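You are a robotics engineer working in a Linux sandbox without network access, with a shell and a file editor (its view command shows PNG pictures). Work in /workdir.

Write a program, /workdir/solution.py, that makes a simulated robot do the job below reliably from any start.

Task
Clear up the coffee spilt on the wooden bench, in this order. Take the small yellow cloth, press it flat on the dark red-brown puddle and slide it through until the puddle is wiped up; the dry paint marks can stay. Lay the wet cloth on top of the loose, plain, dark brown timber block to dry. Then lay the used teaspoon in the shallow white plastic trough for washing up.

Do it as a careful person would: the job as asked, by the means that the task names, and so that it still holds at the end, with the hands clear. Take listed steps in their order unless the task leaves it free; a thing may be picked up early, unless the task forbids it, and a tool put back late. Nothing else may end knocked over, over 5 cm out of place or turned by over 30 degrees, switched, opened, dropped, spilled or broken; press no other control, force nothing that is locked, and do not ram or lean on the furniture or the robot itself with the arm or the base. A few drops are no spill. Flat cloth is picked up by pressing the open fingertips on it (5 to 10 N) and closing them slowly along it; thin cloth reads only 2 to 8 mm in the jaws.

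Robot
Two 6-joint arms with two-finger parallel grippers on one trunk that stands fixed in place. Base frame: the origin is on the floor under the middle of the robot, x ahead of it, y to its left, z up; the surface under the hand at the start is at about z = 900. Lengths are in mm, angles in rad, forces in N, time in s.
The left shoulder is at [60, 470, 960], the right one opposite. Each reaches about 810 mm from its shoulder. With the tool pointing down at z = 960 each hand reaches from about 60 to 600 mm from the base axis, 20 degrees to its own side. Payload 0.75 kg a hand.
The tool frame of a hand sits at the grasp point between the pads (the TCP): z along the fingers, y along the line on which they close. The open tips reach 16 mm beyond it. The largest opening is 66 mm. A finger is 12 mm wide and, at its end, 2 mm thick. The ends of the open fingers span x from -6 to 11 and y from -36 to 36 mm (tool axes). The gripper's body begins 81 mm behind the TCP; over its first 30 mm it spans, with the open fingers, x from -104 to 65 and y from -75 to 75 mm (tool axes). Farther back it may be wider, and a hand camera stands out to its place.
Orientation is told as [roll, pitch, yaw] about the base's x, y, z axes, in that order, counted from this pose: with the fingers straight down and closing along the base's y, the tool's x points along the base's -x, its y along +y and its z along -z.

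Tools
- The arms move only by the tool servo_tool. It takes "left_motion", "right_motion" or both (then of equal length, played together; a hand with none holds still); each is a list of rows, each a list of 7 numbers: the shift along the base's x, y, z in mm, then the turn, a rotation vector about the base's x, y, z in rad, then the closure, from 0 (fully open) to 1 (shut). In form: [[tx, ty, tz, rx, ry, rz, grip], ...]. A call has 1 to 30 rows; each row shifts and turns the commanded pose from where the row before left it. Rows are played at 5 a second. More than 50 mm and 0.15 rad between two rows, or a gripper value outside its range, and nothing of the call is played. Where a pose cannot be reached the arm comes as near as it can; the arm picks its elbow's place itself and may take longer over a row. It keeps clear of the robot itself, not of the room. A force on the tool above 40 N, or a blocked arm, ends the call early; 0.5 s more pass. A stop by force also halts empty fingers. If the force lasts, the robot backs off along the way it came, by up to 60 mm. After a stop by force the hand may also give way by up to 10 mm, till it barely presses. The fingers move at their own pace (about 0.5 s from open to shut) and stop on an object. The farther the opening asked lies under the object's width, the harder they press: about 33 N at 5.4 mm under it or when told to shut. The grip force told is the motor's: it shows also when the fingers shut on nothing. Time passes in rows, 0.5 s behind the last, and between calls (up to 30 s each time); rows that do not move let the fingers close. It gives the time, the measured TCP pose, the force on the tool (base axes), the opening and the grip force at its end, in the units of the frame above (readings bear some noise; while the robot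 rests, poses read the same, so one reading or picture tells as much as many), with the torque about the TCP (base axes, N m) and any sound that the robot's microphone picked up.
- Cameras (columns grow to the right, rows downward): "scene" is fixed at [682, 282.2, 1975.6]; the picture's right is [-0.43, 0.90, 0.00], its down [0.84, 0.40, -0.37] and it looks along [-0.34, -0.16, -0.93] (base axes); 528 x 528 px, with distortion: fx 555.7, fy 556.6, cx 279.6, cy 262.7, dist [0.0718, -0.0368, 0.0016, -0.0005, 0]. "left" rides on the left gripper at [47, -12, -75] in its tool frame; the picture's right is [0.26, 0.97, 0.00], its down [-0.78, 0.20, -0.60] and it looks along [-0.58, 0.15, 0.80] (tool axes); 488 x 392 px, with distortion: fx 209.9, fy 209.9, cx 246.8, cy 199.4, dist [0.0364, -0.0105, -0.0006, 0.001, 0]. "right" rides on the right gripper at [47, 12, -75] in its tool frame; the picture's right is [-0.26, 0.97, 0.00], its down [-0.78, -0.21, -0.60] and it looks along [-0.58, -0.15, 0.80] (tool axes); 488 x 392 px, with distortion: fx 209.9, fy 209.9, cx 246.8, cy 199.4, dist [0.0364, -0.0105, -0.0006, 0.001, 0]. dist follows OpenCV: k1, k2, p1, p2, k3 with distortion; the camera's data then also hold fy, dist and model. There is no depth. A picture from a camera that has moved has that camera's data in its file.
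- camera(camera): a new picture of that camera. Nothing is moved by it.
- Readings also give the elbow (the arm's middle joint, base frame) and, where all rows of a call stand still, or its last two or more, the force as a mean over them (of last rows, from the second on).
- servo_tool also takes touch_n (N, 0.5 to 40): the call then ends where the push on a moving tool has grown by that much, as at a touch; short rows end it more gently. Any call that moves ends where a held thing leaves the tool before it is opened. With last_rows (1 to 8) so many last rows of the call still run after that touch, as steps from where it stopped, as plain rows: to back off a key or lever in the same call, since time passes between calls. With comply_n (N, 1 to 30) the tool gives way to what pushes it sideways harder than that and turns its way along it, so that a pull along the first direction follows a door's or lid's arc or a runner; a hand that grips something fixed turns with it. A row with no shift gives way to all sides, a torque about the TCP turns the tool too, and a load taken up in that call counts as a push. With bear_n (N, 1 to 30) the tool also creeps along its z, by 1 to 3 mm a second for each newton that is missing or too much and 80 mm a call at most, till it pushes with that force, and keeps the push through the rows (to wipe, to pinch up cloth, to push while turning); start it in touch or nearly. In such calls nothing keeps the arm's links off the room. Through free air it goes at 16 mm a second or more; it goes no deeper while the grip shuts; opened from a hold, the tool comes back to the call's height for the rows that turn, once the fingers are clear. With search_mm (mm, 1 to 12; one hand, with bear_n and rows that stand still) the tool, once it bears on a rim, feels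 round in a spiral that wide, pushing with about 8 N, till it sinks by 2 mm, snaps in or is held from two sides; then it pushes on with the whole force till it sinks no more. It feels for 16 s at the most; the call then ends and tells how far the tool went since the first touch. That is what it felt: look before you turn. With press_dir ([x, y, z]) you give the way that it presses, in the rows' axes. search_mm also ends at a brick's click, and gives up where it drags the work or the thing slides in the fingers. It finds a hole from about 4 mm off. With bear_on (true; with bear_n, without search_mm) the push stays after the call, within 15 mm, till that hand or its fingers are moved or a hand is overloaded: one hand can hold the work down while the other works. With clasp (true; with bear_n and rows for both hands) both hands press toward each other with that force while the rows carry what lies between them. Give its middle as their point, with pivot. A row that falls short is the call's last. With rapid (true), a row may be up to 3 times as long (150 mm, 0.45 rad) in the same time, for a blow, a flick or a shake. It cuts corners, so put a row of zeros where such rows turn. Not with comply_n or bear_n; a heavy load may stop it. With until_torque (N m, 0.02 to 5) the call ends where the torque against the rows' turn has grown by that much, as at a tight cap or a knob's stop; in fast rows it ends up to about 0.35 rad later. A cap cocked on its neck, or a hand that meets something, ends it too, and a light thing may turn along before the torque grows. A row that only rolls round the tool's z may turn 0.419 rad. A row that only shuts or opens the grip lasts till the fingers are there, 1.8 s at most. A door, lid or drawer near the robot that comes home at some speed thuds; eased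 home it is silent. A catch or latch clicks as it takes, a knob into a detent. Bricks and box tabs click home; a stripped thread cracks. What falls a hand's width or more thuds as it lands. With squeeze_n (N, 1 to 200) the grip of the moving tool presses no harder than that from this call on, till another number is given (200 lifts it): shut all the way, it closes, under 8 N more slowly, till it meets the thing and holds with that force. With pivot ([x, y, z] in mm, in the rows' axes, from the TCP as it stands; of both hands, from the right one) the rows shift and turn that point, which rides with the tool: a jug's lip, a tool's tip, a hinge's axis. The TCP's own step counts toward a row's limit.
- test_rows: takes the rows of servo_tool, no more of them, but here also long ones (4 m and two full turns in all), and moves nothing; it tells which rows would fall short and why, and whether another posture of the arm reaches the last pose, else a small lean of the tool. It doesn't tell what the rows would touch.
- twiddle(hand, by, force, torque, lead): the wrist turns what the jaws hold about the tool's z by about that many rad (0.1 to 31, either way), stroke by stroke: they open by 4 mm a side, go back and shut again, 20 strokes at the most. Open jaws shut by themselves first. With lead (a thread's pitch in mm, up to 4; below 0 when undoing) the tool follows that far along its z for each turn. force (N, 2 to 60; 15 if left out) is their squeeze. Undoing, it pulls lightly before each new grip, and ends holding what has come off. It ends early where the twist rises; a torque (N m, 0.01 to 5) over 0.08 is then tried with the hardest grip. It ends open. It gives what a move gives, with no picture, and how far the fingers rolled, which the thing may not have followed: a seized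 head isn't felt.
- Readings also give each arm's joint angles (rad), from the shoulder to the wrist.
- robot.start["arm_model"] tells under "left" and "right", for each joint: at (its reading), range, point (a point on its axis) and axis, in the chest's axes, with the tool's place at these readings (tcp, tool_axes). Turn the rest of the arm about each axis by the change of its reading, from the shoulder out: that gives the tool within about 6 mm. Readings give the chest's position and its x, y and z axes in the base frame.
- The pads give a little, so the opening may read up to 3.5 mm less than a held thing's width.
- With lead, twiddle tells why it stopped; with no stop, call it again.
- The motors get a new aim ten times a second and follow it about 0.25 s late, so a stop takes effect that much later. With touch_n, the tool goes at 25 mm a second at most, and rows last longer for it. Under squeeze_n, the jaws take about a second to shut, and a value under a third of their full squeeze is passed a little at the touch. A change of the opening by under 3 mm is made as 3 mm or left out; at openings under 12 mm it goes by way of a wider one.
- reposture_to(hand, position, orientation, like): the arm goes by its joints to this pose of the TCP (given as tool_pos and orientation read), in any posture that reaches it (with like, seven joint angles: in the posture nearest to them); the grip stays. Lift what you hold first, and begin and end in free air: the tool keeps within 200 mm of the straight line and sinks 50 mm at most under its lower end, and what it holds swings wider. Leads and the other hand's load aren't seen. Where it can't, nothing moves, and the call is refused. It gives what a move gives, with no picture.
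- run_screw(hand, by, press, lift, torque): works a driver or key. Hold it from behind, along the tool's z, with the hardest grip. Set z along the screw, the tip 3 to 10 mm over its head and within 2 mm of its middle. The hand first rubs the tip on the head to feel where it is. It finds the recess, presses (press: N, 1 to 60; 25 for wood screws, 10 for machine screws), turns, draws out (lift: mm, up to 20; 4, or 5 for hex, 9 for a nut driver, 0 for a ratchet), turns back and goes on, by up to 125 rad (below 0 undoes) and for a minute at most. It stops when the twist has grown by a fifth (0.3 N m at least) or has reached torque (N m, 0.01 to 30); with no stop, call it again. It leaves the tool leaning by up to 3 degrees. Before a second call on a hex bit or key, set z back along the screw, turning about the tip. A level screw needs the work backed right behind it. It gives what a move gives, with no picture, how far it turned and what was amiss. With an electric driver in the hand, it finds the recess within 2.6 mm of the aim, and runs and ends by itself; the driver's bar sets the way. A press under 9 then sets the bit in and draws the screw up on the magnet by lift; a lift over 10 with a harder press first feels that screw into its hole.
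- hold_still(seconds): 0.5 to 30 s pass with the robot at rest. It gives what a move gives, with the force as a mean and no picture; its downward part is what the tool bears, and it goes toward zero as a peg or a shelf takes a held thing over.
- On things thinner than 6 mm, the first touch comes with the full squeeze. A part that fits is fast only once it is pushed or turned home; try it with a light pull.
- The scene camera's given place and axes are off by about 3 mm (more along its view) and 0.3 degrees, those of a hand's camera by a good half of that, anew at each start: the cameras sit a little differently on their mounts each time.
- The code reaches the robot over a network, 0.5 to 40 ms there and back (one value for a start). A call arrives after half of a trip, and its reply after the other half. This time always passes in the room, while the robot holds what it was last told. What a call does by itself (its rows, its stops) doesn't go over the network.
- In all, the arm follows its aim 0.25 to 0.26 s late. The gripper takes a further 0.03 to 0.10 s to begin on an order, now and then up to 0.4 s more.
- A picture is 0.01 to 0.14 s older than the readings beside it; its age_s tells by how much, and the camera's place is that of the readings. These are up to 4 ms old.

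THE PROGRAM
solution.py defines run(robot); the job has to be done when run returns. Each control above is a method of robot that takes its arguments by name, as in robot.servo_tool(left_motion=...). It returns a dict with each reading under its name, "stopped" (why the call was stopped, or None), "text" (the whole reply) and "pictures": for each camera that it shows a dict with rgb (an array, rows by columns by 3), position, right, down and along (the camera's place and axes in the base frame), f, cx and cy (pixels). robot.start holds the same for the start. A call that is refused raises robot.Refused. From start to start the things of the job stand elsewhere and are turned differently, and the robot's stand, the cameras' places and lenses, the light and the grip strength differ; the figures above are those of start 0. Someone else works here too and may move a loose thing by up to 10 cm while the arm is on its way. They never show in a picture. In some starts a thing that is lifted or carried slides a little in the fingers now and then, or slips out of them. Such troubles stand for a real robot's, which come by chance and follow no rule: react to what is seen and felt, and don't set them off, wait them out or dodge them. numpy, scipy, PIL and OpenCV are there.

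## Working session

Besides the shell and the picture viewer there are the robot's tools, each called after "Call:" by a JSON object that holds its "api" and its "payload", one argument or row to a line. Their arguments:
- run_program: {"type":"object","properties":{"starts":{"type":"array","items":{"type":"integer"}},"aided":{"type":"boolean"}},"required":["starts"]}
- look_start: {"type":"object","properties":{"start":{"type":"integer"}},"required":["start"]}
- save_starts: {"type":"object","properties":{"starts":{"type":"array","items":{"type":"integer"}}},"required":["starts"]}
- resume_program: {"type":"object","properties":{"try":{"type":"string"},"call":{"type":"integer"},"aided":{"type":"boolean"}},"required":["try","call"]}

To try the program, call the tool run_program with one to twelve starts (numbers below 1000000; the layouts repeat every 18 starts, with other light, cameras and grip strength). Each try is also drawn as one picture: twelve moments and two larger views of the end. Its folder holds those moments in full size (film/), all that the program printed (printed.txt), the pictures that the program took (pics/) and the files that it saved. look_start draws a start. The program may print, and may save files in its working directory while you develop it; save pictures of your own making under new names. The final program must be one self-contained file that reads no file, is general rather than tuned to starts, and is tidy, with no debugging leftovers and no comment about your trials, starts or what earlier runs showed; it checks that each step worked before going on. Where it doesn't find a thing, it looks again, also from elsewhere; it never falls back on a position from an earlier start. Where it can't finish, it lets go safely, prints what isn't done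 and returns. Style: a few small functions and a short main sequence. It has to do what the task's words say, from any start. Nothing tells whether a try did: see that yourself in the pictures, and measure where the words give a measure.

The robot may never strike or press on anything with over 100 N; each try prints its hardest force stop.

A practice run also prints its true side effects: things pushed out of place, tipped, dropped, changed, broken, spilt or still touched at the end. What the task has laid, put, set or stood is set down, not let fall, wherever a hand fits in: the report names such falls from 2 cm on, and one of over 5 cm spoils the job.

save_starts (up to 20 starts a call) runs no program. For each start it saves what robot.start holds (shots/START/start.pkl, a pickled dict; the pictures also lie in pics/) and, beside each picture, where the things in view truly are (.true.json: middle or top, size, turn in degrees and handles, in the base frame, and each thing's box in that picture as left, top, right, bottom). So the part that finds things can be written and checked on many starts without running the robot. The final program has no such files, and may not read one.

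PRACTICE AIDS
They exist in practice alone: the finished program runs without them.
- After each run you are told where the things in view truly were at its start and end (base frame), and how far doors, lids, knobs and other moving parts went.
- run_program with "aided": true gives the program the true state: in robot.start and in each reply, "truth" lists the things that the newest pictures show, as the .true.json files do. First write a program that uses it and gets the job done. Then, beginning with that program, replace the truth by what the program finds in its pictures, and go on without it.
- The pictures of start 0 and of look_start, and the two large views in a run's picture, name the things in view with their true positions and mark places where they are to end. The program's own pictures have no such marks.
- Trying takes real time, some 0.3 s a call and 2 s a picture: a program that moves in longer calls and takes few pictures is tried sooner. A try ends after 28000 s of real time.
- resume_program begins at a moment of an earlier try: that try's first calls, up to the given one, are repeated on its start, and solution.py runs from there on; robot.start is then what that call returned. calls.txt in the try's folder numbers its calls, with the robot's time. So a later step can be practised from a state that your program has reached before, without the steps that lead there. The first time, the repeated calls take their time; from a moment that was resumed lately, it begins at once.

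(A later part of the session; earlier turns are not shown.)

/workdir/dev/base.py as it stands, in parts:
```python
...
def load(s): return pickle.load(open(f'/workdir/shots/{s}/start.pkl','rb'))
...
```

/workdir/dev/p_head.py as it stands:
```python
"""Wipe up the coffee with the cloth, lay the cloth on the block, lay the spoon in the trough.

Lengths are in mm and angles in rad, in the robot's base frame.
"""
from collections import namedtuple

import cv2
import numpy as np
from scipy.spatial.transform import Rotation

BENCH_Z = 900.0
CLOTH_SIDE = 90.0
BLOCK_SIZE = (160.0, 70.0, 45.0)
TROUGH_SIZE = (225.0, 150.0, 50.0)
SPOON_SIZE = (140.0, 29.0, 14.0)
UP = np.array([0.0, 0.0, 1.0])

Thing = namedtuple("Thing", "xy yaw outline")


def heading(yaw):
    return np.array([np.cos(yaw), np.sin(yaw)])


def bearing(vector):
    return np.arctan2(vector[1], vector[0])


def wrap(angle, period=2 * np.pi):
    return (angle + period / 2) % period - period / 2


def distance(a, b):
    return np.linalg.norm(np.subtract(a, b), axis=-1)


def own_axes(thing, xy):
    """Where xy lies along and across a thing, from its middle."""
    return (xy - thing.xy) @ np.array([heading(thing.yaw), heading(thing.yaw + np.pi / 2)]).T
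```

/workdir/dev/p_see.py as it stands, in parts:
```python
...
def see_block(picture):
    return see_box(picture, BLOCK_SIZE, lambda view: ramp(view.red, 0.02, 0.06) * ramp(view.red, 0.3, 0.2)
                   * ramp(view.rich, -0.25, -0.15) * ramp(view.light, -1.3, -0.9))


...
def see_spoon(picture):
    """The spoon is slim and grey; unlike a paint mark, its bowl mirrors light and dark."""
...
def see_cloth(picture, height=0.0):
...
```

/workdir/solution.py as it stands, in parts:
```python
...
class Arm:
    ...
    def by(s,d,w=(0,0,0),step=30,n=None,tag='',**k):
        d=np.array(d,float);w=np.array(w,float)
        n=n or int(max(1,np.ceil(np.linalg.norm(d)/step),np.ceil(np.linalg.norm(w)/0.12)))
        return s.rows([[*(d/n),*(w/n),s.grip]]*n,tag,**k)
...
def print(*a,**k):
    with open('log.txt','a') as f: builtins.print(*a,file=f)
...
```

```bash
cd /workdir/dev; cat > p_move.py <<'EOF'
# ---------------------------------------------------------------- moving

FINGERS_DOWN = np.diag([-1.0, 1.0, -1.0])
FINGERTIP = np.array([3.0, 0.0, 16.0])
WRIST = np.array([0.0, 0.0, -200.0])
WRIST_REACH = 586.0
OPENING = 66.0
CARRY = 150.0


class Stuck(Exception):
    """A step cannot be finished."""


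class Upset(Exception):
    """A move was cut short: the held thing slipped out, or the hand met something."""


def tool_axes(angles):
    return Rotation.from_euler("xyz", angles).as_matrix() @ FINGERS_DOWN


def above(xy, height):
    return np.array([xy[0], xy[1], BENCH_Z + height])


class Arm:
    """One arm. Its poses are told by the fingertips' place and the tool's roll, pitch and yaw."""

    def __init__(self, robot, hand):
        self.robot, self.hand = robot, hand
        self.reading = robot.start
        self.shoulder = np.add(robot.start["chest position"], robot.start["arm_model"][hand]["point"][1])
        self.side = np.sign(self.shoulder[1])
        self.grip = 0.0
        self.holding = False

    @property
    def angles(self):
        return np.array(self.reading[self.hand + "_orientation"], float)

    @property
    def tip(self):
        return self.reading[self.hand + "_tool_pos"] + tool_axes(self.angles) @ FINGERTIP

    @property
    def width(self):
        return self.reading[self.hand + "_width"]

    def outward(self, xy):
        return bearing(xy[:2] - self.shoulder[:2])

    def reaches(self, tip, angles):
        return distance(tip + tool_axes(angles) @ (WRIST - FINGERTIP), self.shoulder) <= WRIST_REACH

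    def pitch_to_reach(self, tip, yaw, most):
        """The most upright tool angles that reach a point, or None."""
        for tilt in np.arange(0, most + 0.005, 0.01):
            if self.reaches(tip, (0, -tilt, yaw)):
                return np.array([0, -tilt, yaw])

    def picture(self, camera=None):
        camera = camera or self.hand
        return self.robot.camera(camera=camera)["pictures"][camera]

    def play(self, rows, **options):
        rows = np.array(rows, float)
        for first in range(0, len(rows), 30):
            self.reading = self.robot.servo_tool(**{self.hand + "_motion": rows[first:first + 30].tolist()}, **options)
            if self.reading["stopped"]:
                raise Upset(self.reading["stopped"])

    def shift(self, by, step=30.0, **options):
        count = max(1, int(np.ceil(np.linalg.norm(by) / step)))
        self.play([[*np.divide(by, count), 0, 0, 0, self.grip]] * count, **options)

    def glide(self, tip, angles, step=35.0):
        """One straight move, turning the way that keeps the wrist inside its range."""
        first, last = self.angles, np.array(angles, float)
        for pose, place in ((first, self.tip), (last, tip)):
            pose[2] = self.outward(place) + wrap(pose[2] - self.outward(place))
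        count = int(max(distance(tip, self.tip) / step, distance(first, last) / 0.12)) + 1
        axes = [tool_axes(between) for between in np.linspace(first, last, count + 1)]
        self.play([[*((tip - self.tip) / count - (new - old) @ FINGERTIP),
                    *Rotation.from_matrix(new @ old.T).as_rotvec(), self.grip]
                   for old, new in zip(axes, axes[1:])])

    def go(self, tip, angles=None, step=35.0, within=4.0):
        """Move, then make up for what the soft joints fall short by."""
        angles = self.angles if angles is None else angles
        for _ in range(3):
            self.glide(tip, angles, step)
            if distance(self.tip, tip) < within:
                break

    def rise(self, height):
        if self.tip[2] < BENCH_Z + height - 10:
            self.go(above(self.tip, height), step=15, within=15)

    def park(self):
        """Out to the arm's own side, clear of the bench as the scene camera sees it."""
        height, yaw = CARRY if self.holding else CARRY + 70, self.side * 0.7
        self.rise(CARRY - 40)
        self.go(above(self.shoulder[:2] + 350 * heading(yaw), height), (0, 0, yaw), within=30)

    def press(self, force, rows=10):
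        self.play([[0, 0, 0, 0, 0, 0, self.grip]] * rows, bear_n=force, press_dir=[0, 0, -1])

    def jaws(self, opening, rows=1, **options):
        grips = np.linspace(self.grip, 1 - opening / OPENING, rows + 1)[1:]
        self.grip = grips[-1]
        self.holding = False
        self.play([[0, 0, 0, 0, 0, 0, grip] for grip in grips], **options)


EOF
cat > p_dev.py <<'EOF'
# ---- dev harness
import builtins, json, traceback
DEBUG = {}
np.set_printoptions(precision=1, suppress=True, linewidth=200)
def log(*a):
    with open('log.txt', 'a') as f: builtins.print(*a, file=f)
class Spy:
    def __init__(s, robot):
        s.r = robot; s.start = robot.start; s.Refused = robot.Refused; s.n = 0; s.tag = ''; s.pics = []; s.last = {}
        s.note(robot.start)
    def note(s, r):
        for t in r.get('truth') or []:
            if 'centre' in t and 'moves' not in t:
                n = {'tack cloth': 'cloth', 'dark timber offcut': 'block', 'teaspoon': 'spoon', 'paste trough': 'trough'}.get(t['name'])
                if not n: continue
                key = ([int(v) for v in t['centre']], t.get('yaw'), t.get('tilt'), t.get('top_z'), t.get('lies_open'))
                if s.last.get(n) != key:
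                    s.last[n] = key
                    extra = ''
                    if n == 'cloth': o = np.array(t['own_corners']); extra = 'spread %d low %d' % (np.linalg.norm(o[:, None] - o, axis=-1).max(), o[:, 2].min())
                    log('      TRUE', n, *[k for k in key if k is not None], extra)
    def camera(s, camera):
        r = s.r.camera(camera=camera); s.n += 1
        import sys
        f = sys._getframe(); names = []
        while f and len(names) < 6: names.append(f.f_code.co_name); f = f.f_back
        s.pics.append({'n': s.n, 'camera': camera, 'where': names[2:], 'tag': DEBUG.get('tag'), 'pos': list(map(float, r['pictures'][camera]['position'])), 'truth': r.get('truth'), 'last': dict(s.last)})
        log(s.n, 'PIC', len(s.pics), camera, names[2:5]); s.note(r)
        json.dump(s.pics, open('pics.json', 'w'))
        return r
    def servo_tool(s, **k):
        r = s.r.servo_tool(**k); s.n += 1
        h = 'left' if 'left_motion' in k else 'right'; rows = np.array(k[h + '_motion'])
        tip = r[h + '_tool_pos'] + tool_axes(r[h + '_orientation']) @ FINGERTIP
        log(s.n, h[0], 't%.0f' % r['t'], len(rows), 'd', rows[:, :3].sum(0).round().astype(int), '->', tip.round().astype(int), np.degrees(r[h + '_orientation']).round().astype(int), 'F', np.round(r[h + '_wrist_force']).astype(int), 'w', r[h + '_width'], 'g', r[h + '_grasp_force'], *['%s=%s' % (a, b) for a, b in k.items() if 'motion' not in a and a != 'press_dir'], ('STOP ' + r['stopped']) if r['stopped'] else '')
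        return r
    def hold_still(s, **k):
        s.n += 1; return s.r.hold_still(**k)
_run = run
def run(robot):
    try: _run(Spy(robot))
    except Exception: log(traceback.format_exc()); raise
EOF
cat > e6.py <<'EOF'
def pinch_place(arm, cloth, span=70):
    options = []
    for yaw in arm.outward(cloth.xy) + np.radians(np.arange(-50, 51, 3)):
        along, across = own_axes(cloth._replace(yaw=yaw), cloth.outline).T
        for back in range(0, 60, 2):
            band = across[abs(along + back) < 2]
            if len(band) and np.ptp(band) <= span:
                xy = cloth.xy - back * heading(yaw) + (band.min() + band.max()) / 2 * heading(yaw + np.pi / 2)
                options.append((distance(xy, cloth.xy), xy, yaw))
                break
    return min(options, key=lambda option: option[0])[1:]
def say(n,t): log('   SAW',n,None if t is None else (t.xy.round(), round(np.degrees(t.yaw)), DEBUG.pop('score',None))); return t
def run(robot):
    L,R=Arm(robot,'left'),Arm(robot,'right')
    V=int(robot.start['pictures']['scene']['f']*10)%2
    sq=[4,8,14][int(robot.start['pictures']['scene']['cx']*10)%3]
    log('VARIANT',V,sq)
    L.park(); R.park()
    p=L.picture('scene')
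    cloth,puddle,block,spoon,trough=[say(f.__name__,f(p)) for f in (see_cloth,see_puddle,see_block,see_spoon,see_trough)]
    if V:
        yaw=L.outward(cloth.xy); xy=cloth.xy-8*heading(yaw); a=L.pitch_to_reach(above(xy,10),yaw,0.85)
        if a is None: a=np.array([0,-0.85,yaw])
        L.jaws(16); L.go(above(xy-30*heading(yaw),90),a,within=20); L.go(above(xy-15*heading(yaw),45),a); say('hand',see_cloth(L.picture()))
        L.go(above(xy,20),a,step=12); L.press(4)
        L.shift([*(np.array([490,cloth.xy[1]+70])-cloth.xy),0],step=12,bear_n=4,press_dir=[0,0,-1]); L.park(); L.jaws(66)
        cloth=say('cloth',see_cloth(L.picture('scene')))
    xy,yaw=pinch_place(L,cloth,74); a=L.pitch_to_reach(above(xy,20),yaw,0.85); log('pinch',xy,np.degrees(a))
    L.go(above(xy-20*heading(yaw),90),a,within=20); L.go(above(xy-10*heading(yaw),45),a); c2=say('hand',see_cloth(L.picture()))
    L.go(above(xy,15),a,step=12); L.press(6); L.picture()
    L.jaws(0,rows=12,bear_n=6,press_dir=[0,0,-1],squeeze_n=200); L.holding=True
    L.shift([*(-15*heading(yaw)),50],step=10); L.go(above(xy-60*heading(yaw),110),a,within=20); L.picture()
    pts=np.vstack([t.outline for t in (block,spoon,trough) if t])
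    def clear(yaw):
        al,ac=own_axes(Thing(puddle.xy,yaw,None),pts).T
        return min(np.hypot(np.maximum(abs(al)-65,0),ac).min(),80)
    yaw=max(L.outward(puddle.xy)+np.radians(np.arange(-110,111,10)),key=lambda y:clear(y)-3*abs(y-L.outward(puddle.xy))); log('wipe yaw',np.degrees(yaw),clear(yaw))
    for k,lane in enumerate([0,15,-15,0]):
        s=puddle.xy+42*heading(yaw)+lane*heading(yaw+np.pi/2)
        L.go(above(s+35*heading(yaw),85),(0,0,yaw),within=10); L.go(above(s,16),(0,0,yaw),step=15,within=8); L.press(4,rows=5)
        L.shift([*(-110*heading(yaw)),0],step=10,bear_n=4); L.rise(85)
        if k>=1: L.park(); L.picture('scene')
    block=say('block',see_block(L.picture('scene')))
    yaw=L.outward(block.xy)+wrap(block.yaw-L.outward(block.xy),np.pi); xy=block.xy-10*heading(yaw)
    L.go(above(xy,45+95),(0,0,yaw)); say('hand',see_block(L.picture())); L.picture('scene')
    L.go(above(xy,45+10),(0,0,yaw),step=12); L.jaws(60,rows=6); L.rise(140); L.picture(); L.park(); L.picture('scene')
    spoon=say('spoon',see_spoon(L.picture('scene'))); xy=spoon.xy-8*heading(spoon.yaw)
    for A in (R,L):
        yaw=A.outward(xy)+wrap(spoon.yaw-A.outward(xy),np.pi); a=A.pitch_to_reach(above(xy,30),yaw,0.44)
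        if a is not None: break
    A.jaws(66); A.go(above(xy-30*heading(yaw),110),a,within=20); A.go(above(xy-30*heading(yaw),70),a); s2=say('hand',see_spoon(A.picture()))
    if s2 and distance(s2.xy,spoon.xy)<30: xy=s2.xy-8*heading(s2.yaw)
    A.jaws(36); A.go(above(xy,20),a,step=15,within=2.5); A.picture(); A.shift([0,0,-12],step=6); A.press(2); A.picture()
    A.jaws(0,rows=3,squeeze_n=sq); A.shift([0,0,0]); A.holding=True; A.picture()
    A.rise(75); A.picture(); A.shift([0,0,0]);A.shift([30,0,0]);A.shift([-30,0,0]); A.picture()
    if A is R:
        yaw=A.outward(trough.xy)+wrap(trough.yaw-A.outward(trough.xy),np.pi); a=np.array([0,a[1],yaw]); xy=trough.xy
        A.go(above(xy,80),a); A.picture(); A.picture('scene')
    A.go(above(xy,22),a,step=12); A.press(2); A.jaws(30,rows=3); A.rise(90); A.picture(); A.park(); A.picture('scene')
    A.jaws(0,squeeze_n=sq); A.shift([0,0,0]); A.jaws(30); A.jaws(0,squeeze_n=200); A.shift([0,0,0])
EOF
cat p_head.py p_see.py p_move.py e6.py p_dev.py > ../solution.py; python3 -c "
from base import *
print([(s,int(load(s)['pictures']['scene']['f']*10)%2,[4,8,14][int(load(s)['pictures']['scene']['cx']*10)%3]) for s in range(36)])"
```

```text
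[(0, 1, 4), (1, 1, 4), (2, 1, 4), (3, 0, 4), (4, 0, 4), (5, 1, 4), (6, 1, 4), (7, 0, 4), (8, 1, 4), (9, 0, 4), (10, 0, 4), (11, 1, 4), (12, 1, 4), (13, 0, 4), (14, 1, 4), (15, 0, 4), (16, 1, 4), (17, 1, 4), (18, 1, 4), (19, 0, 4), (20, 0, 4), (21, 1, 4), (22, 1, 4), (23, 0, 4), (24, 0, 4), (25, 0, 4), (26, 1, 4), (27, 1, 4), (28, 0, 4), (29, 1, 4), (30, 1, 4), (31, 1, 4), (32, 1, 4), (33, 0, 4), (34, 1, 4), (35, 0, 4)]
```

```bash
cd /workdir/dev; sed -i "s/\['cx'\]\*10)%3/['position'][0]*10)%3/" e6.py; cat p_head.py p_see.py p_move.py e6.py p_dev.py > ../solution.py; python3 -c "
from base import *
print([(s,int(load(s)['pictures']['scene']['f']*10)%2,[4,8,14][int(load(s)['pictures']['scene']['position'][0]*10)%3]) for s in range(18)])"
```

```text
[(0, 1, 8), (1, 1, 8), (2, 1, 14), (3, 0, 14), (4, 0, 8), (5, 1, 8), (6, 1, 4), (7, 0, 4), (8, 1, 8), (9, 0, 14), (10, 0, 8), (11, 1, 4), (12, 1, 4), (13, 0, 8), (14, 1, 4), (15, 0, 14), (16, 1, 14), (17, 1, 4)]
```

Call:
{"api": "run_program", "payload": {
  "starts": [0,3,4,8,9,12],
  "aided": true
}}

```text
start 0: the program ran to its end; ended at 179 s after 117 calls; force stops 0; side effects: none; picture: runs/011_start0/film.png
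truly, at the start (base frame, mm): tack cloth middle [721.0, 122.0, 902.0], its own corners [[766.0, 164.0, 901.0], [762.0, 166.0, 902.0], [762.0, 163.0, 903.0], [765.0, 162.0, 904.0]], 28% lying open; dark timber offcut middle [308.0, 440.0, 922.0], turned 139.0 degrees; teaspoon middle [291.0, -9.0, 907.0], turned -64.0 degrees; paste trough top [324.0, -263.0, 904.0], turned -45.0 degrees; paste trough middle [324.0, -263.0, 925.0], turned -45.0 degrees; green cordless driver chuck middle [540.0, -25.0, 932.0], turned to 0.0 degrees (shut 0.0, open 360.0); green cordless driver middle [604.0, -128.0, 932.0], turned 90.0 degrees; green cordless driver trigger middle [595.0, -120.0, 932.0], slid to -0.0 (shut 0.0, open 9.0)
truly, at the end (base frame, mm): tack cloth middle [302.0, 424.0, 954.0], its own corners [[297.0, 456.0, 945.0], [343.0, 447.0, 945.0], [346.0, 461.0, 946.0], [354.0, 451.0, 948.0]], 22% lying open; dark timber offcut middle [308.0, 440.0, 922.0], turned 139.0 degrees; teaspoon middle [305.0, -263.0, 911.0], turned 135.0 degrees; paste trough top [324.0, -263.0, 904.0], turned -45.0 degrees; cordless heat gun middle [579.0, 730.0, 932.0], turned 90.0 degrees; cordless heat gun trigger middle [570.0, 690.0, 932.0], slid to -0.0 (shut 0.0, open 9.0); tool battery middle [701.0, 675.0, 932.0], turned 90.0 degrees
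truly, parts that move: green cordless driver chuck turns from 0 (shut) to 360 (open) degrees: 0 at the start, 0 to 0 on the way, 0 at the end; green cordless driver trigger slides from 0 (shut) to 9 (open) mm: -0 at the start, -0 to -0 on the way, -0 at the end; cordless heat gun trigger slides from 0 (shut) to 9 (open) mm: -0 at the start, -0 to -0 on the way, -0 at the end; second brass screw slides from 0 (shut) to 25 (open) mm: 0 at the start, 0 to 0 on the way, 0 at the end; third brass screw slides from 0 (shut) to 25 (open) mm: 0 at the start, 0 to 0 on the way, 0 at the end; left brass screw slides from 0 (shut) to 25 (open) mm: 0 at the start, 0 to 0 on the way, 0 at the end; rusty screw slides from 0 (shut) to 25 (open) mm: 25 at the start, 25 to 25 on the way, 25 at the end; battery release latch turns from 0 (shut) to 13 (open) degrees: -0 at the start, -0 to -0 on the way, -0 at the end

start 3: the program ran to its end; ended at 179 s after 104 calls; force stops 0; side effects: none; picture: runs/011_start3/film.png
truly, at the start (base frame, mm): tack cloth middle [721.0, 172.0, 902.0], its own corners [[766.0, 214.0, 901.0], [762.0, 216.0, 902.0], [762.0, 213.0, 903.0], [765.0, 212.0, 904.0]], 28% lying open; dark timber offcut middle [421.0, 456.0, 922.0], turned -57.0 degrees; teaspoon middle [292.0, 176.0, 907.0], turned 115.0 degrees; paste trough top [285.0, -128.0, 904.0], turned -84.0 degrees; green cordless driver chuck middle [540.0, 25.0, 932.0], turned to 0.0 degrees (shut 0.0, open 360.0); paste trough middle [285.0, -128.0, 925.0], turned -84.0 degrees
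truly, at the end (base frame, mm): tack cloth middle [418.0, 464.0, 952.0], its own corners [[441.0, 509.0, 931.0], [441.0, 498.0, 952.0], [453.0, 474.0, 958.0], [461.0, 466.0, 959.0]], 21% lying open; dark timber offcut middle [421.0, 456.0, 922.0], turned -57.0 degrees; teaspoon middle [309.0, 82.0, 907.0], turned 115.0 degrees; paste trough top [285.0, -128.0, 904.0], turned -84.0 degrees; cordless heat gun middle [579.0, 780.0, 932.0], turned 90.0 degrees; cordless heat gun trigger middle [570.0, 740.0, 932.0], slid to -0.0 (shut 0.0, open 9.0); paint tin lid middle [560.0, 985.0, 1010.0], turned -90.0 degrees; sage paint tin middle [560.0, 985.0, 953.0], turned -90.0 degrees; tool battery middle [701.0, 725.0, 932.0], turned 90.0 degrees; work glove middle [680.0, -824.0, 923.0]; work glove middle [670.0, -880.0, 938.0]
truly, parts that move: green cordless driver chuck turns from 0 (shut) to 360 (open) degrees: 0 at the start, 0 to 0 on the way, 0 at the end; cordless heat gun trigger slides from 0 (shut) to 9 (open) mm: -0 at the start, -0 to -0 on the way, -0 at the end; second brass screw slides from 0 (shut) to 25 (open) mm: 0 at the start, 0 to 0 on the way, 0 at the end; left brass screw slides from 0 (shut) to 25 (open) mm: 0 at the start, 0 to 0 on the way, 0 at the end; third brass screw slides from 0 (shut) to 25 (open) mm: 0 at the start, 0 to 0 on the way, 0 at the end; battery release latch turns from 0 (shut) to 13 (open) degrees: -0 at the start, -0 to -0 on the way, -0 at the end; green cordless driver trigger slides from 0 (shut) to 9 (open) mm: -0 at the start, -0 to -0 on the way, -0 at the end; green cordless driver direction switch turns from -12 (shut) to 12 (open) degrees: -12 at the start, -12 to -12 on the way, -12 at the end

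start 4: the program ran to its end; ended at 160 s after 102 calls; force stops 0; side effects: none; picture: runs/011_start4/film.png
truly, at the start (base frame, mm): tack cloth middle [721.0, 122.0, 902.0], its own corners [[766.0, 164.0, 901.0], [762.0, 166.0, 902.0], [762.0, 163.0, 903.0], [765.0, 162.0, 904.0]], 28% lying open; dark timber offcut middle [343.0, 436.0, 922.0], turned -64.0 degrees; teaspoon middle [275.0, 180.0, 907.0], turned 54.0 degrees; paste trough top [316.0, -146.0, 904.0], turned 178.0 degrees; cordless heat gun middle [579.0, 730.0, 932.0], turned 90.0 degrees; paste trough middle [316.0, -146.0, 925.0], turned 178.0 degrees
truly, at the end (base frame, mm): tack cloth middle [332.0, 445.0, 955.0], its own corners [[314.0, 455.0, 948.0], [334.0, 475.0, 948.0], [362.0, 482.0, 946.0], [363.0, 464.0, 946.0]], 22% lying open; dark timber offcut middle [343.0, 436.0, 922.0], turned -64.0 degrees; teaspoon middle [277.0, 181.0, 907.0], turned 49.0 degrees; paste trough top [316.0, -146.0, 904.0], turned 178.0 degrees; cordless heat gun middle [579.0, 730.0, 932.0], turned 90.0 degrees; tool battery middle [701.0, 675.0, 932.0], turned 90.0 degrees
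truly, parts that move: left brass screw slides from 0 (shut) to 25 (open) mm: 0 at the start, 0 to 0 on the way, 0 at the end; green cordless driver chuck turns from 0 (shut) to 360 (open) degrees: 0 at the start, 0 to 0 on the way, 0 at the end; battery release latch turns from 0 (shut) to 13 (open) degrees: -0 at the start, -0 to -0 on the way, -0 at the end; green cordless driver trigger slides from 0 (shut) to 9 (open) mm: -0 at the start, -0 to -0 on the way, -0 at the end; third brass screw slides from 0 (shut) to 25 (open) mm: 0 at the start, 0 to 0 on the way, 0 at the end; second brass screw slides from 0 (shut) to 25 (open) mm: 0 at the start, 0 to 0 on the way, 0 at the end

start 8: the program ran to its end; ended at 193 s after 116 calls; force stops 0; side effects: none; picture: runs/011_start8/film.png
truly, at the start (base frame, mm): tack cloth middle [721.0, 121.0, 902.0], its own corners [[766.0, 164.0, 901.0], [762.0, 165.0, 902.0], [762.0, 163.0, 903.0], [765.0, 161.0, 904.0]], 28% lying open; dark timber offcut middle [287.0, 285.0, 922.0], turned -161.0 degrees; teaspoon middle [275.0, 83.0, 907.0], turned -11.0 degrees; paste trough top [348.0, -79.0, 904.0], turned 84.0 degrees; paste trough middle [348.0, -79.0, 925.0], turned 84.0 degrees; green cordless driver chuck middle [540.0, -26.0, 932.0], turned to 0.0 degrees (shut 0.0, open 360.0); green cordless driver middle [604.0, -128.0, 932.0], turned 90.0 degrees; green cordless driver trigger middle [595.0, -120.0, 932.0], slid to -0.0 (shut 0.0, open 9.0)
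truly, at the end (base frame, mm): tack cloth middle [301.0, 275.0, 956.0], its own corners [[290.0, 273.0, 945.0], [285.0, 291.0, 946.0], [299.0, 303.0, 946.0], [299.0, 331.0, 951.0]], 22% lying open; dark timber offcut middle [287.0, 285.0, 922.0], turned -161.0 degrees; teaspoon middle [272.0, 82.0, 907.0], turned -10.0 degrees; paste trough top [348.0, -79.0, 904.0], turned 84.0 degrees
truly, parts that move: green cordless driver chuck turns from 0 (shut) to 360 (open) degrees: 0 at the start, 0 to 0 on the way, 0 at the end; green cordless driver trigger slides from 0 (shut) to 9 (open) mm: -0 at the start, -0 to -0 on the way, -0 at the end; second brass screw slides from 0 (shut) to 25 (open) mm: 0 at the start, 0 to 0 on the way, 0 at the end; third brass screw slides from 0 (shut) to 25 (open) mm: 0 at the start, 0 to 0 on the way, 0 at the end; left brass screw slides from 0 (shut) to 25 (open) mm: 0 at the start, 0 to 0 on the way, 0 at the end; battery release latch turns from 0 (shut) to 13 (open) degrees: -0 at the start, -0 to -0 on the way, -0 at the end

start 9: the program crashed; ended at 135 s after 88 calls; force stops 0; side effects: teaspoon is still touched; picture: runs/011_start9/film.png
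truly, at the start (base frame, mm): tack cloth middle [721.0, 172.0, 902.0], its own corners [[766.0, 214.0, 901.0], [762.0, 216.0, 902.0], [762.0, 213.0, 903.0], [765.0, 212.0, 904.0]], 28% lying open; dark timber offcut middle [391.0, 347.0, 922.0], turned -179.0 degrees; teaspoon middle [274.0, 81.0, 907.0], turned 17.0 degrees; paste trough top [354.0, -137.0, 904.0], turned 177.0 degrees; paste trough middle [354.0, -137.0, 925.0], turned 177.0 degrees; green cordless driver chuck middle [540.0, 25.0, 932.0], turned to 0.0 degrees (shut 0.0, open 360.0); green cordless driver middle [604.0, -78.0, 932.0], turned 90.0 degrees; green cordless driver trigger middle [595.0, -70.0, 932.0], slid to -0.0 (shut 0.0, open 9.0)
truly, at the end (base frame, mm): tack cloth middle [393.0, 346.0, 954.0], its own corners [[388.0, 355.0, 946.0], [381.0, 363.0, 946.0], [387.0, 397.0, 944.0], [392.0, 398.0, 946.0]], 19% lying open; dark timber offcut middle [391.0, 347.0, 922.0], turned -179.0 degrees; teaspoon middle [269.0, 79.0, 959.0], turned 19.0 degrees; paste trough top [354.0, -137.0, 904.0], turned 177.0 degrees; paste trough middle [354.0, -137.0, 925.0], turned 177.0 degrees; green cordless driver chuck middle [540.0, 25.0, 932.0], turned to 0.0 degrees (shut 0.0, open 360.0); cordless heat gun middle [579.0, 780.0, 932.0], turned 90.0 degrees; green cordless driver middle [604.0, -78.0, 932.0], turned 90.0 degrees; green cordless driver trigger middle [595.0, -70.0, 932.0], slid to -0.0 (shut 0.0, open 9.0); tool battery middle [701.0, 725.0, 932.0], turned 90.0 degrees
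truly, parts that move: green cordless driver chuck turns from 0 (shut) to 360 (open) degrees: 0 at the start, 0 to 0 on the way, 0 at the end; green cordless driver trigger slides from 0 (shut) to 9 (open) mm: -0 at the start, -0 to -0 on the way, -0 at the end; second brass screw slides from 0 (shut) to 25 (open) mm: 0 at the start, 0 to 0 on the way, 0 at the end; left brass screw slides from 0 (shut) to 25 (open) mm: 0 at the start, 0 to 0 on the way, 0 at the end; third brass screw slides from 0 (shut) to 25 (open) mm: 0 at the start, 0 to 0 on the way, 0 at the end; rusty screw slides from 0 (shut) to 25 (open) mm: 25 at the start, 25 to 25 on the way, 25 at the end; battery release latch turns from 0 (shut) to 13 (open) degrees: -0 at the start, -0 to -0 on the way, -0 at the end; cordless heat gun trigger slides from 0 (shut) to 9 (open) mm: -0 at the start, -0 to -0 on the way, -0 at the end
Traceback (most recent call last):
  File "solution.py", line 405, in run
    try: _run(Spy(robot))
         ~~~~^^^^^^^^^^^^
  File "solution.py", line 361, in run
    yaw=A.outward(trough.xy)+wrap(trough.yaw-A.outward(trough.xy),np.pi); a=np.array([0,a[1],yaw]); xy=trough.xy
                  ^^^^^^^^^
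AttributeError: 'NoneType' object has no attribute 'xy'

start 12: the program crashed; ended at 149 s after 95 calls; force stops 1, the hardest at 40 N; side effects: driver chuck is still touched; picture: runs/011_start12/film.png
truly, at the start (base frame, mm): tack cloth middle [721.0, 222.0, 902.0], its own corners [[766.0, 264.0, 901.0], [762.0, 266.0, 902.0], [762.0, 263.0, 903.0], [765.0, 262.0, 904.0]], 28% lying open; dark timber offcut middle [356.0, 397.0, 922.0], turned -121.0 degrees; teaspoon middle [281.0, 189.0, 907.0], turned -173.0 degrees; paste trough top [351.0, -132.0, 904.0], turned -25.0 degrees; green cordless driver chuck middle [540.0, 75.0, 932.0], turned to 0.0 degrees (shut 0.0, open 360.0); paste trough middle [351.0, -132.0, 925.0], turned -25.0 degrees
truly, at the end (base frame, mm): tack cloth middle [360.0, 402.0, 958.0], its own corners [[366.0, 405.0, 946.0], [350.0, 408.0, 945.0], [352.0, 406.0, 946.0], [348.0, 413.0, 947.0]], 14% lying open; dark timber offcut middle [356.0, 397.0, 922.0], turned -121.0 degrees; teaspoon middle [278.0, 187.0, 907.0], turned -178.0 degrees; paste trough top [351.0, -132.0, 904.0], turned -25.0 degrees; green cordless driver chuck middle [539.0, 75.0, 932.0], turned to 13.3 degrees (shut 0.0, open 360.0); green cordless driver trigger middle [592.0, -20.0, 932.0], slid to -0.0 (shut 0.0, open 9.0); green cordless driver middle [601.0, -28.0, 932.0], turned 89.0 degrees; battery release latch middle [723.0, 22.0, 932.0], turned to -0.0 degrees (shut 0.0, open 13.0); tool battery middle [723.0, -39.0, 932.0], turned 89.0 degrees; paste trough middle [351.0, -132.0, 925.0], turned -25.0 degrees; tool battery middle [700.0, -190.0, 926.0], turned -90.0 degrees; battery charger middle [850.0,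 -120.0, 925.0], turned -90.0 degrees; work glove middle [670.0, -830.0, 938.0]; work glove middle [680.0, -774.0, 923.0]; battery release latch middle [700.0, -251.0, 924.0], turned to -0.0 degrees (shut 0.0, open 13.0); battery charger cord middle [950.0, -22.0, 963.0]
truly, parts that move: green cordless driver chuck turns from 0 (shut) to 360 (open) degrees: 0 at the start, -12.7 to 13.5 on the way, 13.3 at the end; second brass screw slides from 0 (shut) to 25 (open) mm: 0 at the start, 0 to 0 on the way, 0 at the end; third brass screw slides from 0 (shut) to 25 (open) mm: 0 at the start, 0 to 0 on the way, 0 at the end; left brass screw slides from 0 (shut) to 25 (open) mm: 0 at the start, 0 to 0 on the way, 0 at the end; green cordless driver trigger slides from 0 (shut) to 9 (open) mm: -0 at the start, -0 to -0 on the way, -0 at the end; battery release latch turns from 0 (shut) to 13 (open) degrees: -0 at the start, -0 to -0 on the way, -0 at the end; battery release latch turns from 0 (shut) to 13 (open) degrees: -0 at the start, -0 to -0 on the way, -0 at the end; battery release latch turns from 0 (shut) to 13 (open) degrees: -0 at the start, -0 to -0 on the way, -0 at the end
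Traceback (most recent call last):
  File "solution.py", line 405, in run
    try: _run(Spy(robot))
         ~~~~^^^^^^^^^^^^
  File "solution.py", line 359, in run
    A.rise(75); A.picture(); A.shift([0,0,0]);A.shift([30,0,0]);A.shift([-30,0,0]); A.picture()
                                                                ~~~~~~~^^^^^^^^^^^
  File "solution.py", line 264, in shift
    self.play([[*np.divide(by, count), 0, 0, 0, self.grip]] * count, **options)
    ~~~~~~~~~^^^^^^^^^^^^^^^^^^^^^^^^^^^^^^^^^^^^^^^^^^^^^^^^^^^^^^^^^^^^^^^^^^
  File "solution.py", line 260, in play
    raise Upset(self.reading["stopped"])
<run_path>.Upset: stopped in row 1 (left hand): the force on the tool passed its limit at 40 N (the readings are from after the stop); the commanded pose is now the measured one
```

```bash
cd /workdir/runs; for s in 0 3 4 8 9 12; do echo "== $s"; grep -E "VARIANT|SAW|TRUE|pinch|wipe|squeeze|STOP" 011_start$s/log.txt | sed 's/array(//; s/np.float32(//; s/  */ /g; s/bear_n=//; s/TRUE //' | awk '/^ cloth/{c++; if(c>6 && c<14) next} {print}' | cut -c1-105 | tr '\n' '|' ; echo; done
```

```text
== 0
 cloth [721, 122, 902] 907.0 0.28 spread 5 low 901| block [308, 440, 922] 139.0 0 | spoon [291, -9, 907] -64.0 0 | trough [324, -263, 925] -45.0 0 |VARIANT 1 8| SAW see_cloth ([718., 118.]), 90, None)| SAW see_puddle ([398., 150.]), 0, None)| SAW see_block ([306., 440.]), 140, 0.818127))| SAW see_spoon ([288., -10.]), 296, 0.445188))| SAW see_trough ([ 316., -266.]), 136, 0.65389884))| SAW hand None| cloth [486, 189, 902] 907.0 0.27 spread 4 low 901| SAW cloth ([483., 187.]), 85, None)|pinch [463.3 201.7] [ 0. -0. -41.8]| SAW hand ([490., 183.]), 90, None)|23 l t47 12 d [0 0 0] -> [466 204 903] [ 0 -1 -42] F [ 5 -1 14] w 2.9 g 33.0 6 squeeze_n=200 | cloth [439, 226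, 1005] 1038.0 0.16 spread 45 low 942|wipe yaw -43.466634725924806 80| cloth [336, 707, 1056] 1090.0 0.14 spread 56 low 987| cloth [334, 707, 1055] 1091.0 0.14 spread 59 low 986| cloth [335, 707, 1053] 1089.0 0.14 spread 62 low 984| SAW block ([306., 440.]), 140, 0.8182793))| SAW hand None| SAW spoon ([288., -10.]), 296, 0.4366871))| SAW hand ([286., 0.]), 296, 0.6236456))|91 r t151 3 d [0 0 0] -> [284 11 901] [ -1 -1 116] F [ 7 15 14] w 6.2 g 8.1 squeeze_n=8 | spoon [294, -7, 907] -65.0 14 | spoon [293, -8, 974] -65.0 15 | spoon [294, -9, 959] -65.0 16 | spoon [306, -260, 988] 135.0 12 | spoon [305, -263, 911] 135.0 13 |113 r t176 1 d [0 0 0] -> [ 328 -694 1129] [ 2 1 -41] F [-11 9 -12] w 0.0 g 18.3 squeeze_n=8 |116 r t179 1 d [0 0 0] -> [ 329 -695 1129] [ 2 0 -40] F [-1 2 0] w 0.0 g 26.2 squeeze_n=200 |
== 3
 cloth [721, 172, 902] 907.0 0.28 spread 5 low 901| block [421, 456, 922] -57.0 0 | spoon [292, 176, 907] 115.0 0 | trough [285, -128, 925] -84.0 0 |VARIANT 0 14| SAW see_cloth ([728., 171.]), 0, None)| SAW see_puddle ([407., 205.]), 0, None)| SAW see_block ([430., 462.]), 120, 0.8328354))| SAW see_spoon ([ 810., -148.]), 268, 0.38984233))| SAW see_trough ([ 290., -126.]), 92, 0.6117844))|pinch [705.3 190.6] [ 0. -41.3 -41.1]| SAW hand ([706., 178.]), 86, None)|13 l t28 12 d [0 0 0] -> [710 186 902] [ 1 -44 -41] F [10 -2 12] w 6.2 g 5.0 6 squeeze_n=200 | cloth [675, 218, 998] 1037.0 0.16 spread 7 low 1005|wipe yaw -37.34329244432074 80| cloth [337, 695, 1035] 1090.0 0.13 spread 29 low 1018| cloth [331, 695, 1026] 1088.0 0.13 spread 72 low 969| cloth [332, 693, 1028] 1089.0 0.14 spread 76 low 968| cloth [332, 693, 1028] 1089.0 0.13 spread 77 low 967| SAW block ([428., 462.]), 124, 0.8254027))| SAW hand None| SAW spoon ([298., 178.]), 116, 0.4070818))| SAW hand ([296.,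 180.]), 112, 0.5302324))| spoon [304, 108, 907] 115.0 1 | spoon [309, 82, 907] 115.0 0 |80 l t155 3 d [0 0 0] -> [298 173 902] [ 0 0 -64] F [ 1 -2 5] w 0.0 g 1.8 squeeze_n=14 |100 l t176 1 d [0 0 0] -> [ 327 697 1132] [ 1 -2 40] F [-9 -7 -9] w 0.0 g 4.4 squeeze_n=14 |103 l t178 1 d [0 0 0] -> [ 327 698 1132] [ 1 -2 40] F [-7 -7 -9] w 0.0 g 17.2 squeeze_n=200 |
== 4
 cloth [721, 122, 902] 907.0 0.28 spread 5 low 901| block [343, 436, 922] -64.0 0 | spoon [275, 180, 907] 54.0 0 | trough [316, -146, 925] 178.0 0 |VARIANT 0 8| SAW see_cloth ([716., 125.]), 0, None)| SAW see_puddle ([397., 156.]), 0, None)| SAW see_block ([344., 442.]), 116, 0.6582227))| SAW see_spoon ([274., 188.]), 52, 0.4178108))| SAW see_trough ([ 312., -130.]), 0, 0.6132263))|pinch [694.7 143.2] [ 0. -43.5 -41.7]| SAW hand None|10 l t21 12 d [0 0 0] -> [698 140 908] [ 1 -46 -43] F [ 4 -2 10] w 2.0 g 31.9 6 squeeze_n=200 | cloth [657, 164, 981] 1022.0 0.16 spread 46 low 921|wipe yaw -92.95250081956246 80| cloth [322, 699, 1035] 1087.0 0.13 spread 30 low 990| cloth [325, 699, 1034] 1083.0 0.13 spread 22 low 987| cloth [324, 697, 1035] 1081.0 0.12 spread 25 low 993| cloth [324, 696, 1035] 1081.0 0.12 spread 26 low 993| SAW block ([344., 442.]), 116, 0.66013646))| SAW hand None| SAW spoon ([274., 188.]), 52, 0.42913544))| SAW hand ([270., 182.]), 56, 0.61806166))|77 l t133 3 d [0 0 0] -> [262 176 902] [ 0 0 -128] F [-2 5 6] w 6.2 g 12.6 squeeze_n=8 | spoon [274, 181, 908] 47.0 6 | spoon [275, 180, 981] 48.0 6 | spoon [279, 180, 985] 48.0 6 | spoon [277, 181, 907] 49.0 13 |98 l t157 1 d [0 0 0] -> [ 328 696 1134] [ 2 0 40] F [-9 -8 -9] w 0.0 g 0.0 squeeze_n=8 |101 l t160 1 d [0 0 0] -> [ 328 696 1134] [ 2 0 40] F [-5 -3 -4] w 0.0 g 25.0 squeeze_n=200 |
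== 8
 cloth [721, 121, 902] 907.0 0.28 spread 5 low 901| block [287, 285, 922] -161.0 0 | spoon [275, 83, 907] -11.0 0 | trough [348, -79, 925] 84.0 0 |VARIANT 1 8| SAW see_cloth ([718., 127.]), 89, None)| SAW see_puddle ([402., 159.]), 0, None)| SAW see_block ([290., 292.]), 20, 0.8299828))| SAW see_spoon ([276., 90.]), 348, 0.545883))| SAW see_trough ([338., -70.]), 84, 0.6885403))| SAW hand None| cloth [491, 190, 902] 907.0 0.27 spread 5 low 901| SAW cloth ([490., 194.]), 84, None)|pinch [472.1 210.9] [ 0. -0. -43.7]| SAW hand ([504., 186.]), 90, None)| cloth [491, 189, 902] 907.0 0.27 spread 5 low 901|23 l t49 12 d [0 0 0] -> [473 210 902] [ 0 -1 -44] F [ 6 -4 17] w 2.4 g 33.1 6 squeeze_n=200 | cloth [449, 238, 997] 1039.0 0.16 spread 53 low 934|wipe yaw -22.26461296464282 80| cloth [337, 706, 1042] 1088.0 0.13 spread 60 low 974| cloth [336, 705, 1043] 1090.0 0.13 spread 65 low 976| SAW block ([290., 292.]), 20, 0.8572114))| SAW hand None| SAW spoon ([276., 90.]), 348, 0.5469019))| SAW hand ([276., 86.]), 352, 0.4750311))|92 l t166 3 d [0 0 0] -> [269 84 902] [ -1 0 -12] F [-4 4 4] w 5.7 g 8.2 squeeze_n=8 | spoon [275, 81, 907] -11.0 18 | spoon [276, 80, 981] -10.0 18 | spoon [279, 80, 984] -10.0 18 | spoon [272, 82, 907] -10.0 18 |112 l t189 1 d [0 0 0] -> [ 329 695 1137] [-2 -1 40] F [-7 -8 -8] w 0.0 g 25.8 squeeze_n=8 |115 l t192 1 d [0 0 0] -> [ 328 696 1137] [-2 -1 40] F [-1 1 0] w 0.0 g 26.0 squeeze_n=200 |
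== 9
 cloth [721, 172, 902] 907.0 0.28 spread 5 low 901| block [391, 347, 922] -179.0 0 | spoon [274, 81, 907] 17.0 1 | trough [354, -137, 925] 177.0 0 |VARIANT 0 14| SAW see_cloth ([712., 174.]), 0, None)| SAW see_puddle ([393., 204.]), 0, None)| SAW see_block ([382., 350.]), 0, 0.8546907))| SAW see_spoon ([264., 82.]), 16, 0.5823417))| SAW see_trough None|pinch [690.7 192.2] [ 0. -36.7 -41.4]| SAW hand ([700., 174.]), 90, 0.4)|13 l t31 12 d [0 0 0] -> [696 197 903] [ 1 -39 -41] F [-4 6 8] w 3.2 g 32.6 6 squeeze_n=200 | cloth [667, 211, 1006] 1036.0 0.16 spread 14 low 974|wipe yaw -28.641643373165028 80| cloth [348, 710, 1038] 1088.0 0.14 spread 32 low 1008| cloth [348, 706, 1040] 1088.0 0.13 spread 30 low 1009| cloth [349, 707, 1039] 1087.0 0.13 spread 32 low 1008| cloth [350, 706, 1039] 1087.0 0.14 spread 33 low 1007| SAW block ([382., 350.]), 0, 0.84456605))| SAW hand None| SAW spoon ([264., 82.]), 16, 0.5717605))| SAW hand ([280., 74.]), 16, 0.55479336))|80 r t131 3 d [0 0 0] -> [275 71 902] [ -1 -14 16] F [0 1 5] w 5.4 g 14.0 squeeze_n=14 | spoon [275, 77, 907] 19.0 18 | spoon [276, 79, 979] 19.0 18 | spoon [270, 79, 959] 19.0 16 |
== 12
 cloth [721, 222, 902] 907.0 0.28 spread 5 low 901| block [356, 397, 922] -121.0 0 | spoon [281, 189, 907] -173.0 0 | trough [351, -132, 925] -25.0 0 |VARIANT 1 4| SAW see_cloth ([717., 219.]), 88, None)| SAW see_puddle ([396., 251.]), 0, None)| SAW see_block ([352., 396.]), 60, 0.8597172))| SAW see_spoon ([548., 130.]), 260, 0.40864953))| SAW see_trough ([ 318., -102.]), 64, 0.46753722))| SAW hand None| cloth [494, 291, 902] 907.0 0.27 spread 5 low 901| SAW cloth ([493., 288.]), 90, None)|pinch [475.1 306.9] [ 0. -0. -45.8]| SAW hand ([502., 288.]), 90, None)| cloth [495, 290, 902] 907.0 0.27 spread 4 low 901|23 l t47 12 d [0 0 0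] -> [477 308 902] [ 1 0 -46] F [ 2 1 11] w 4.2 g 11.7 6 squeeze_n=200 | cloth [449, 329, 1011] 1040.0 0.13 spread 16 low 964|wipe yaw 36.83295563296603 79.99985469517094| cloth [343, 713, 1058] 1087.0 0.13 spread 29 low 1023| spoon [281, 186, 907] -176.0 0 | cloth [344, 711, 1062] 1090.0 0.13 spread 30 low 1026| spoon [278, 190, 907] -174.0 18 | spoon [278, 187, 907] -178.0 18 | SAW block ([352., 396.]), 60, 0.84345984))| SAW hand None| SAW spoon ([548., 130.]), 260, 0.40205786))| SAW hand ([518., 26.]), 268, 0.3186511))|88 l t144 3 d [0 0 0] -> [547 138 903] [ 0 -25 -99] F [-13 6 2] w 3.0 g 4.0 squeeze_n=4 |95 l t149 1 d [-30 0 0] -> [548 142 927] [ -4 -23 -96] F [-30 15 -7] w 4.5 g 33.1 STOP stopped in row 1 (|
```

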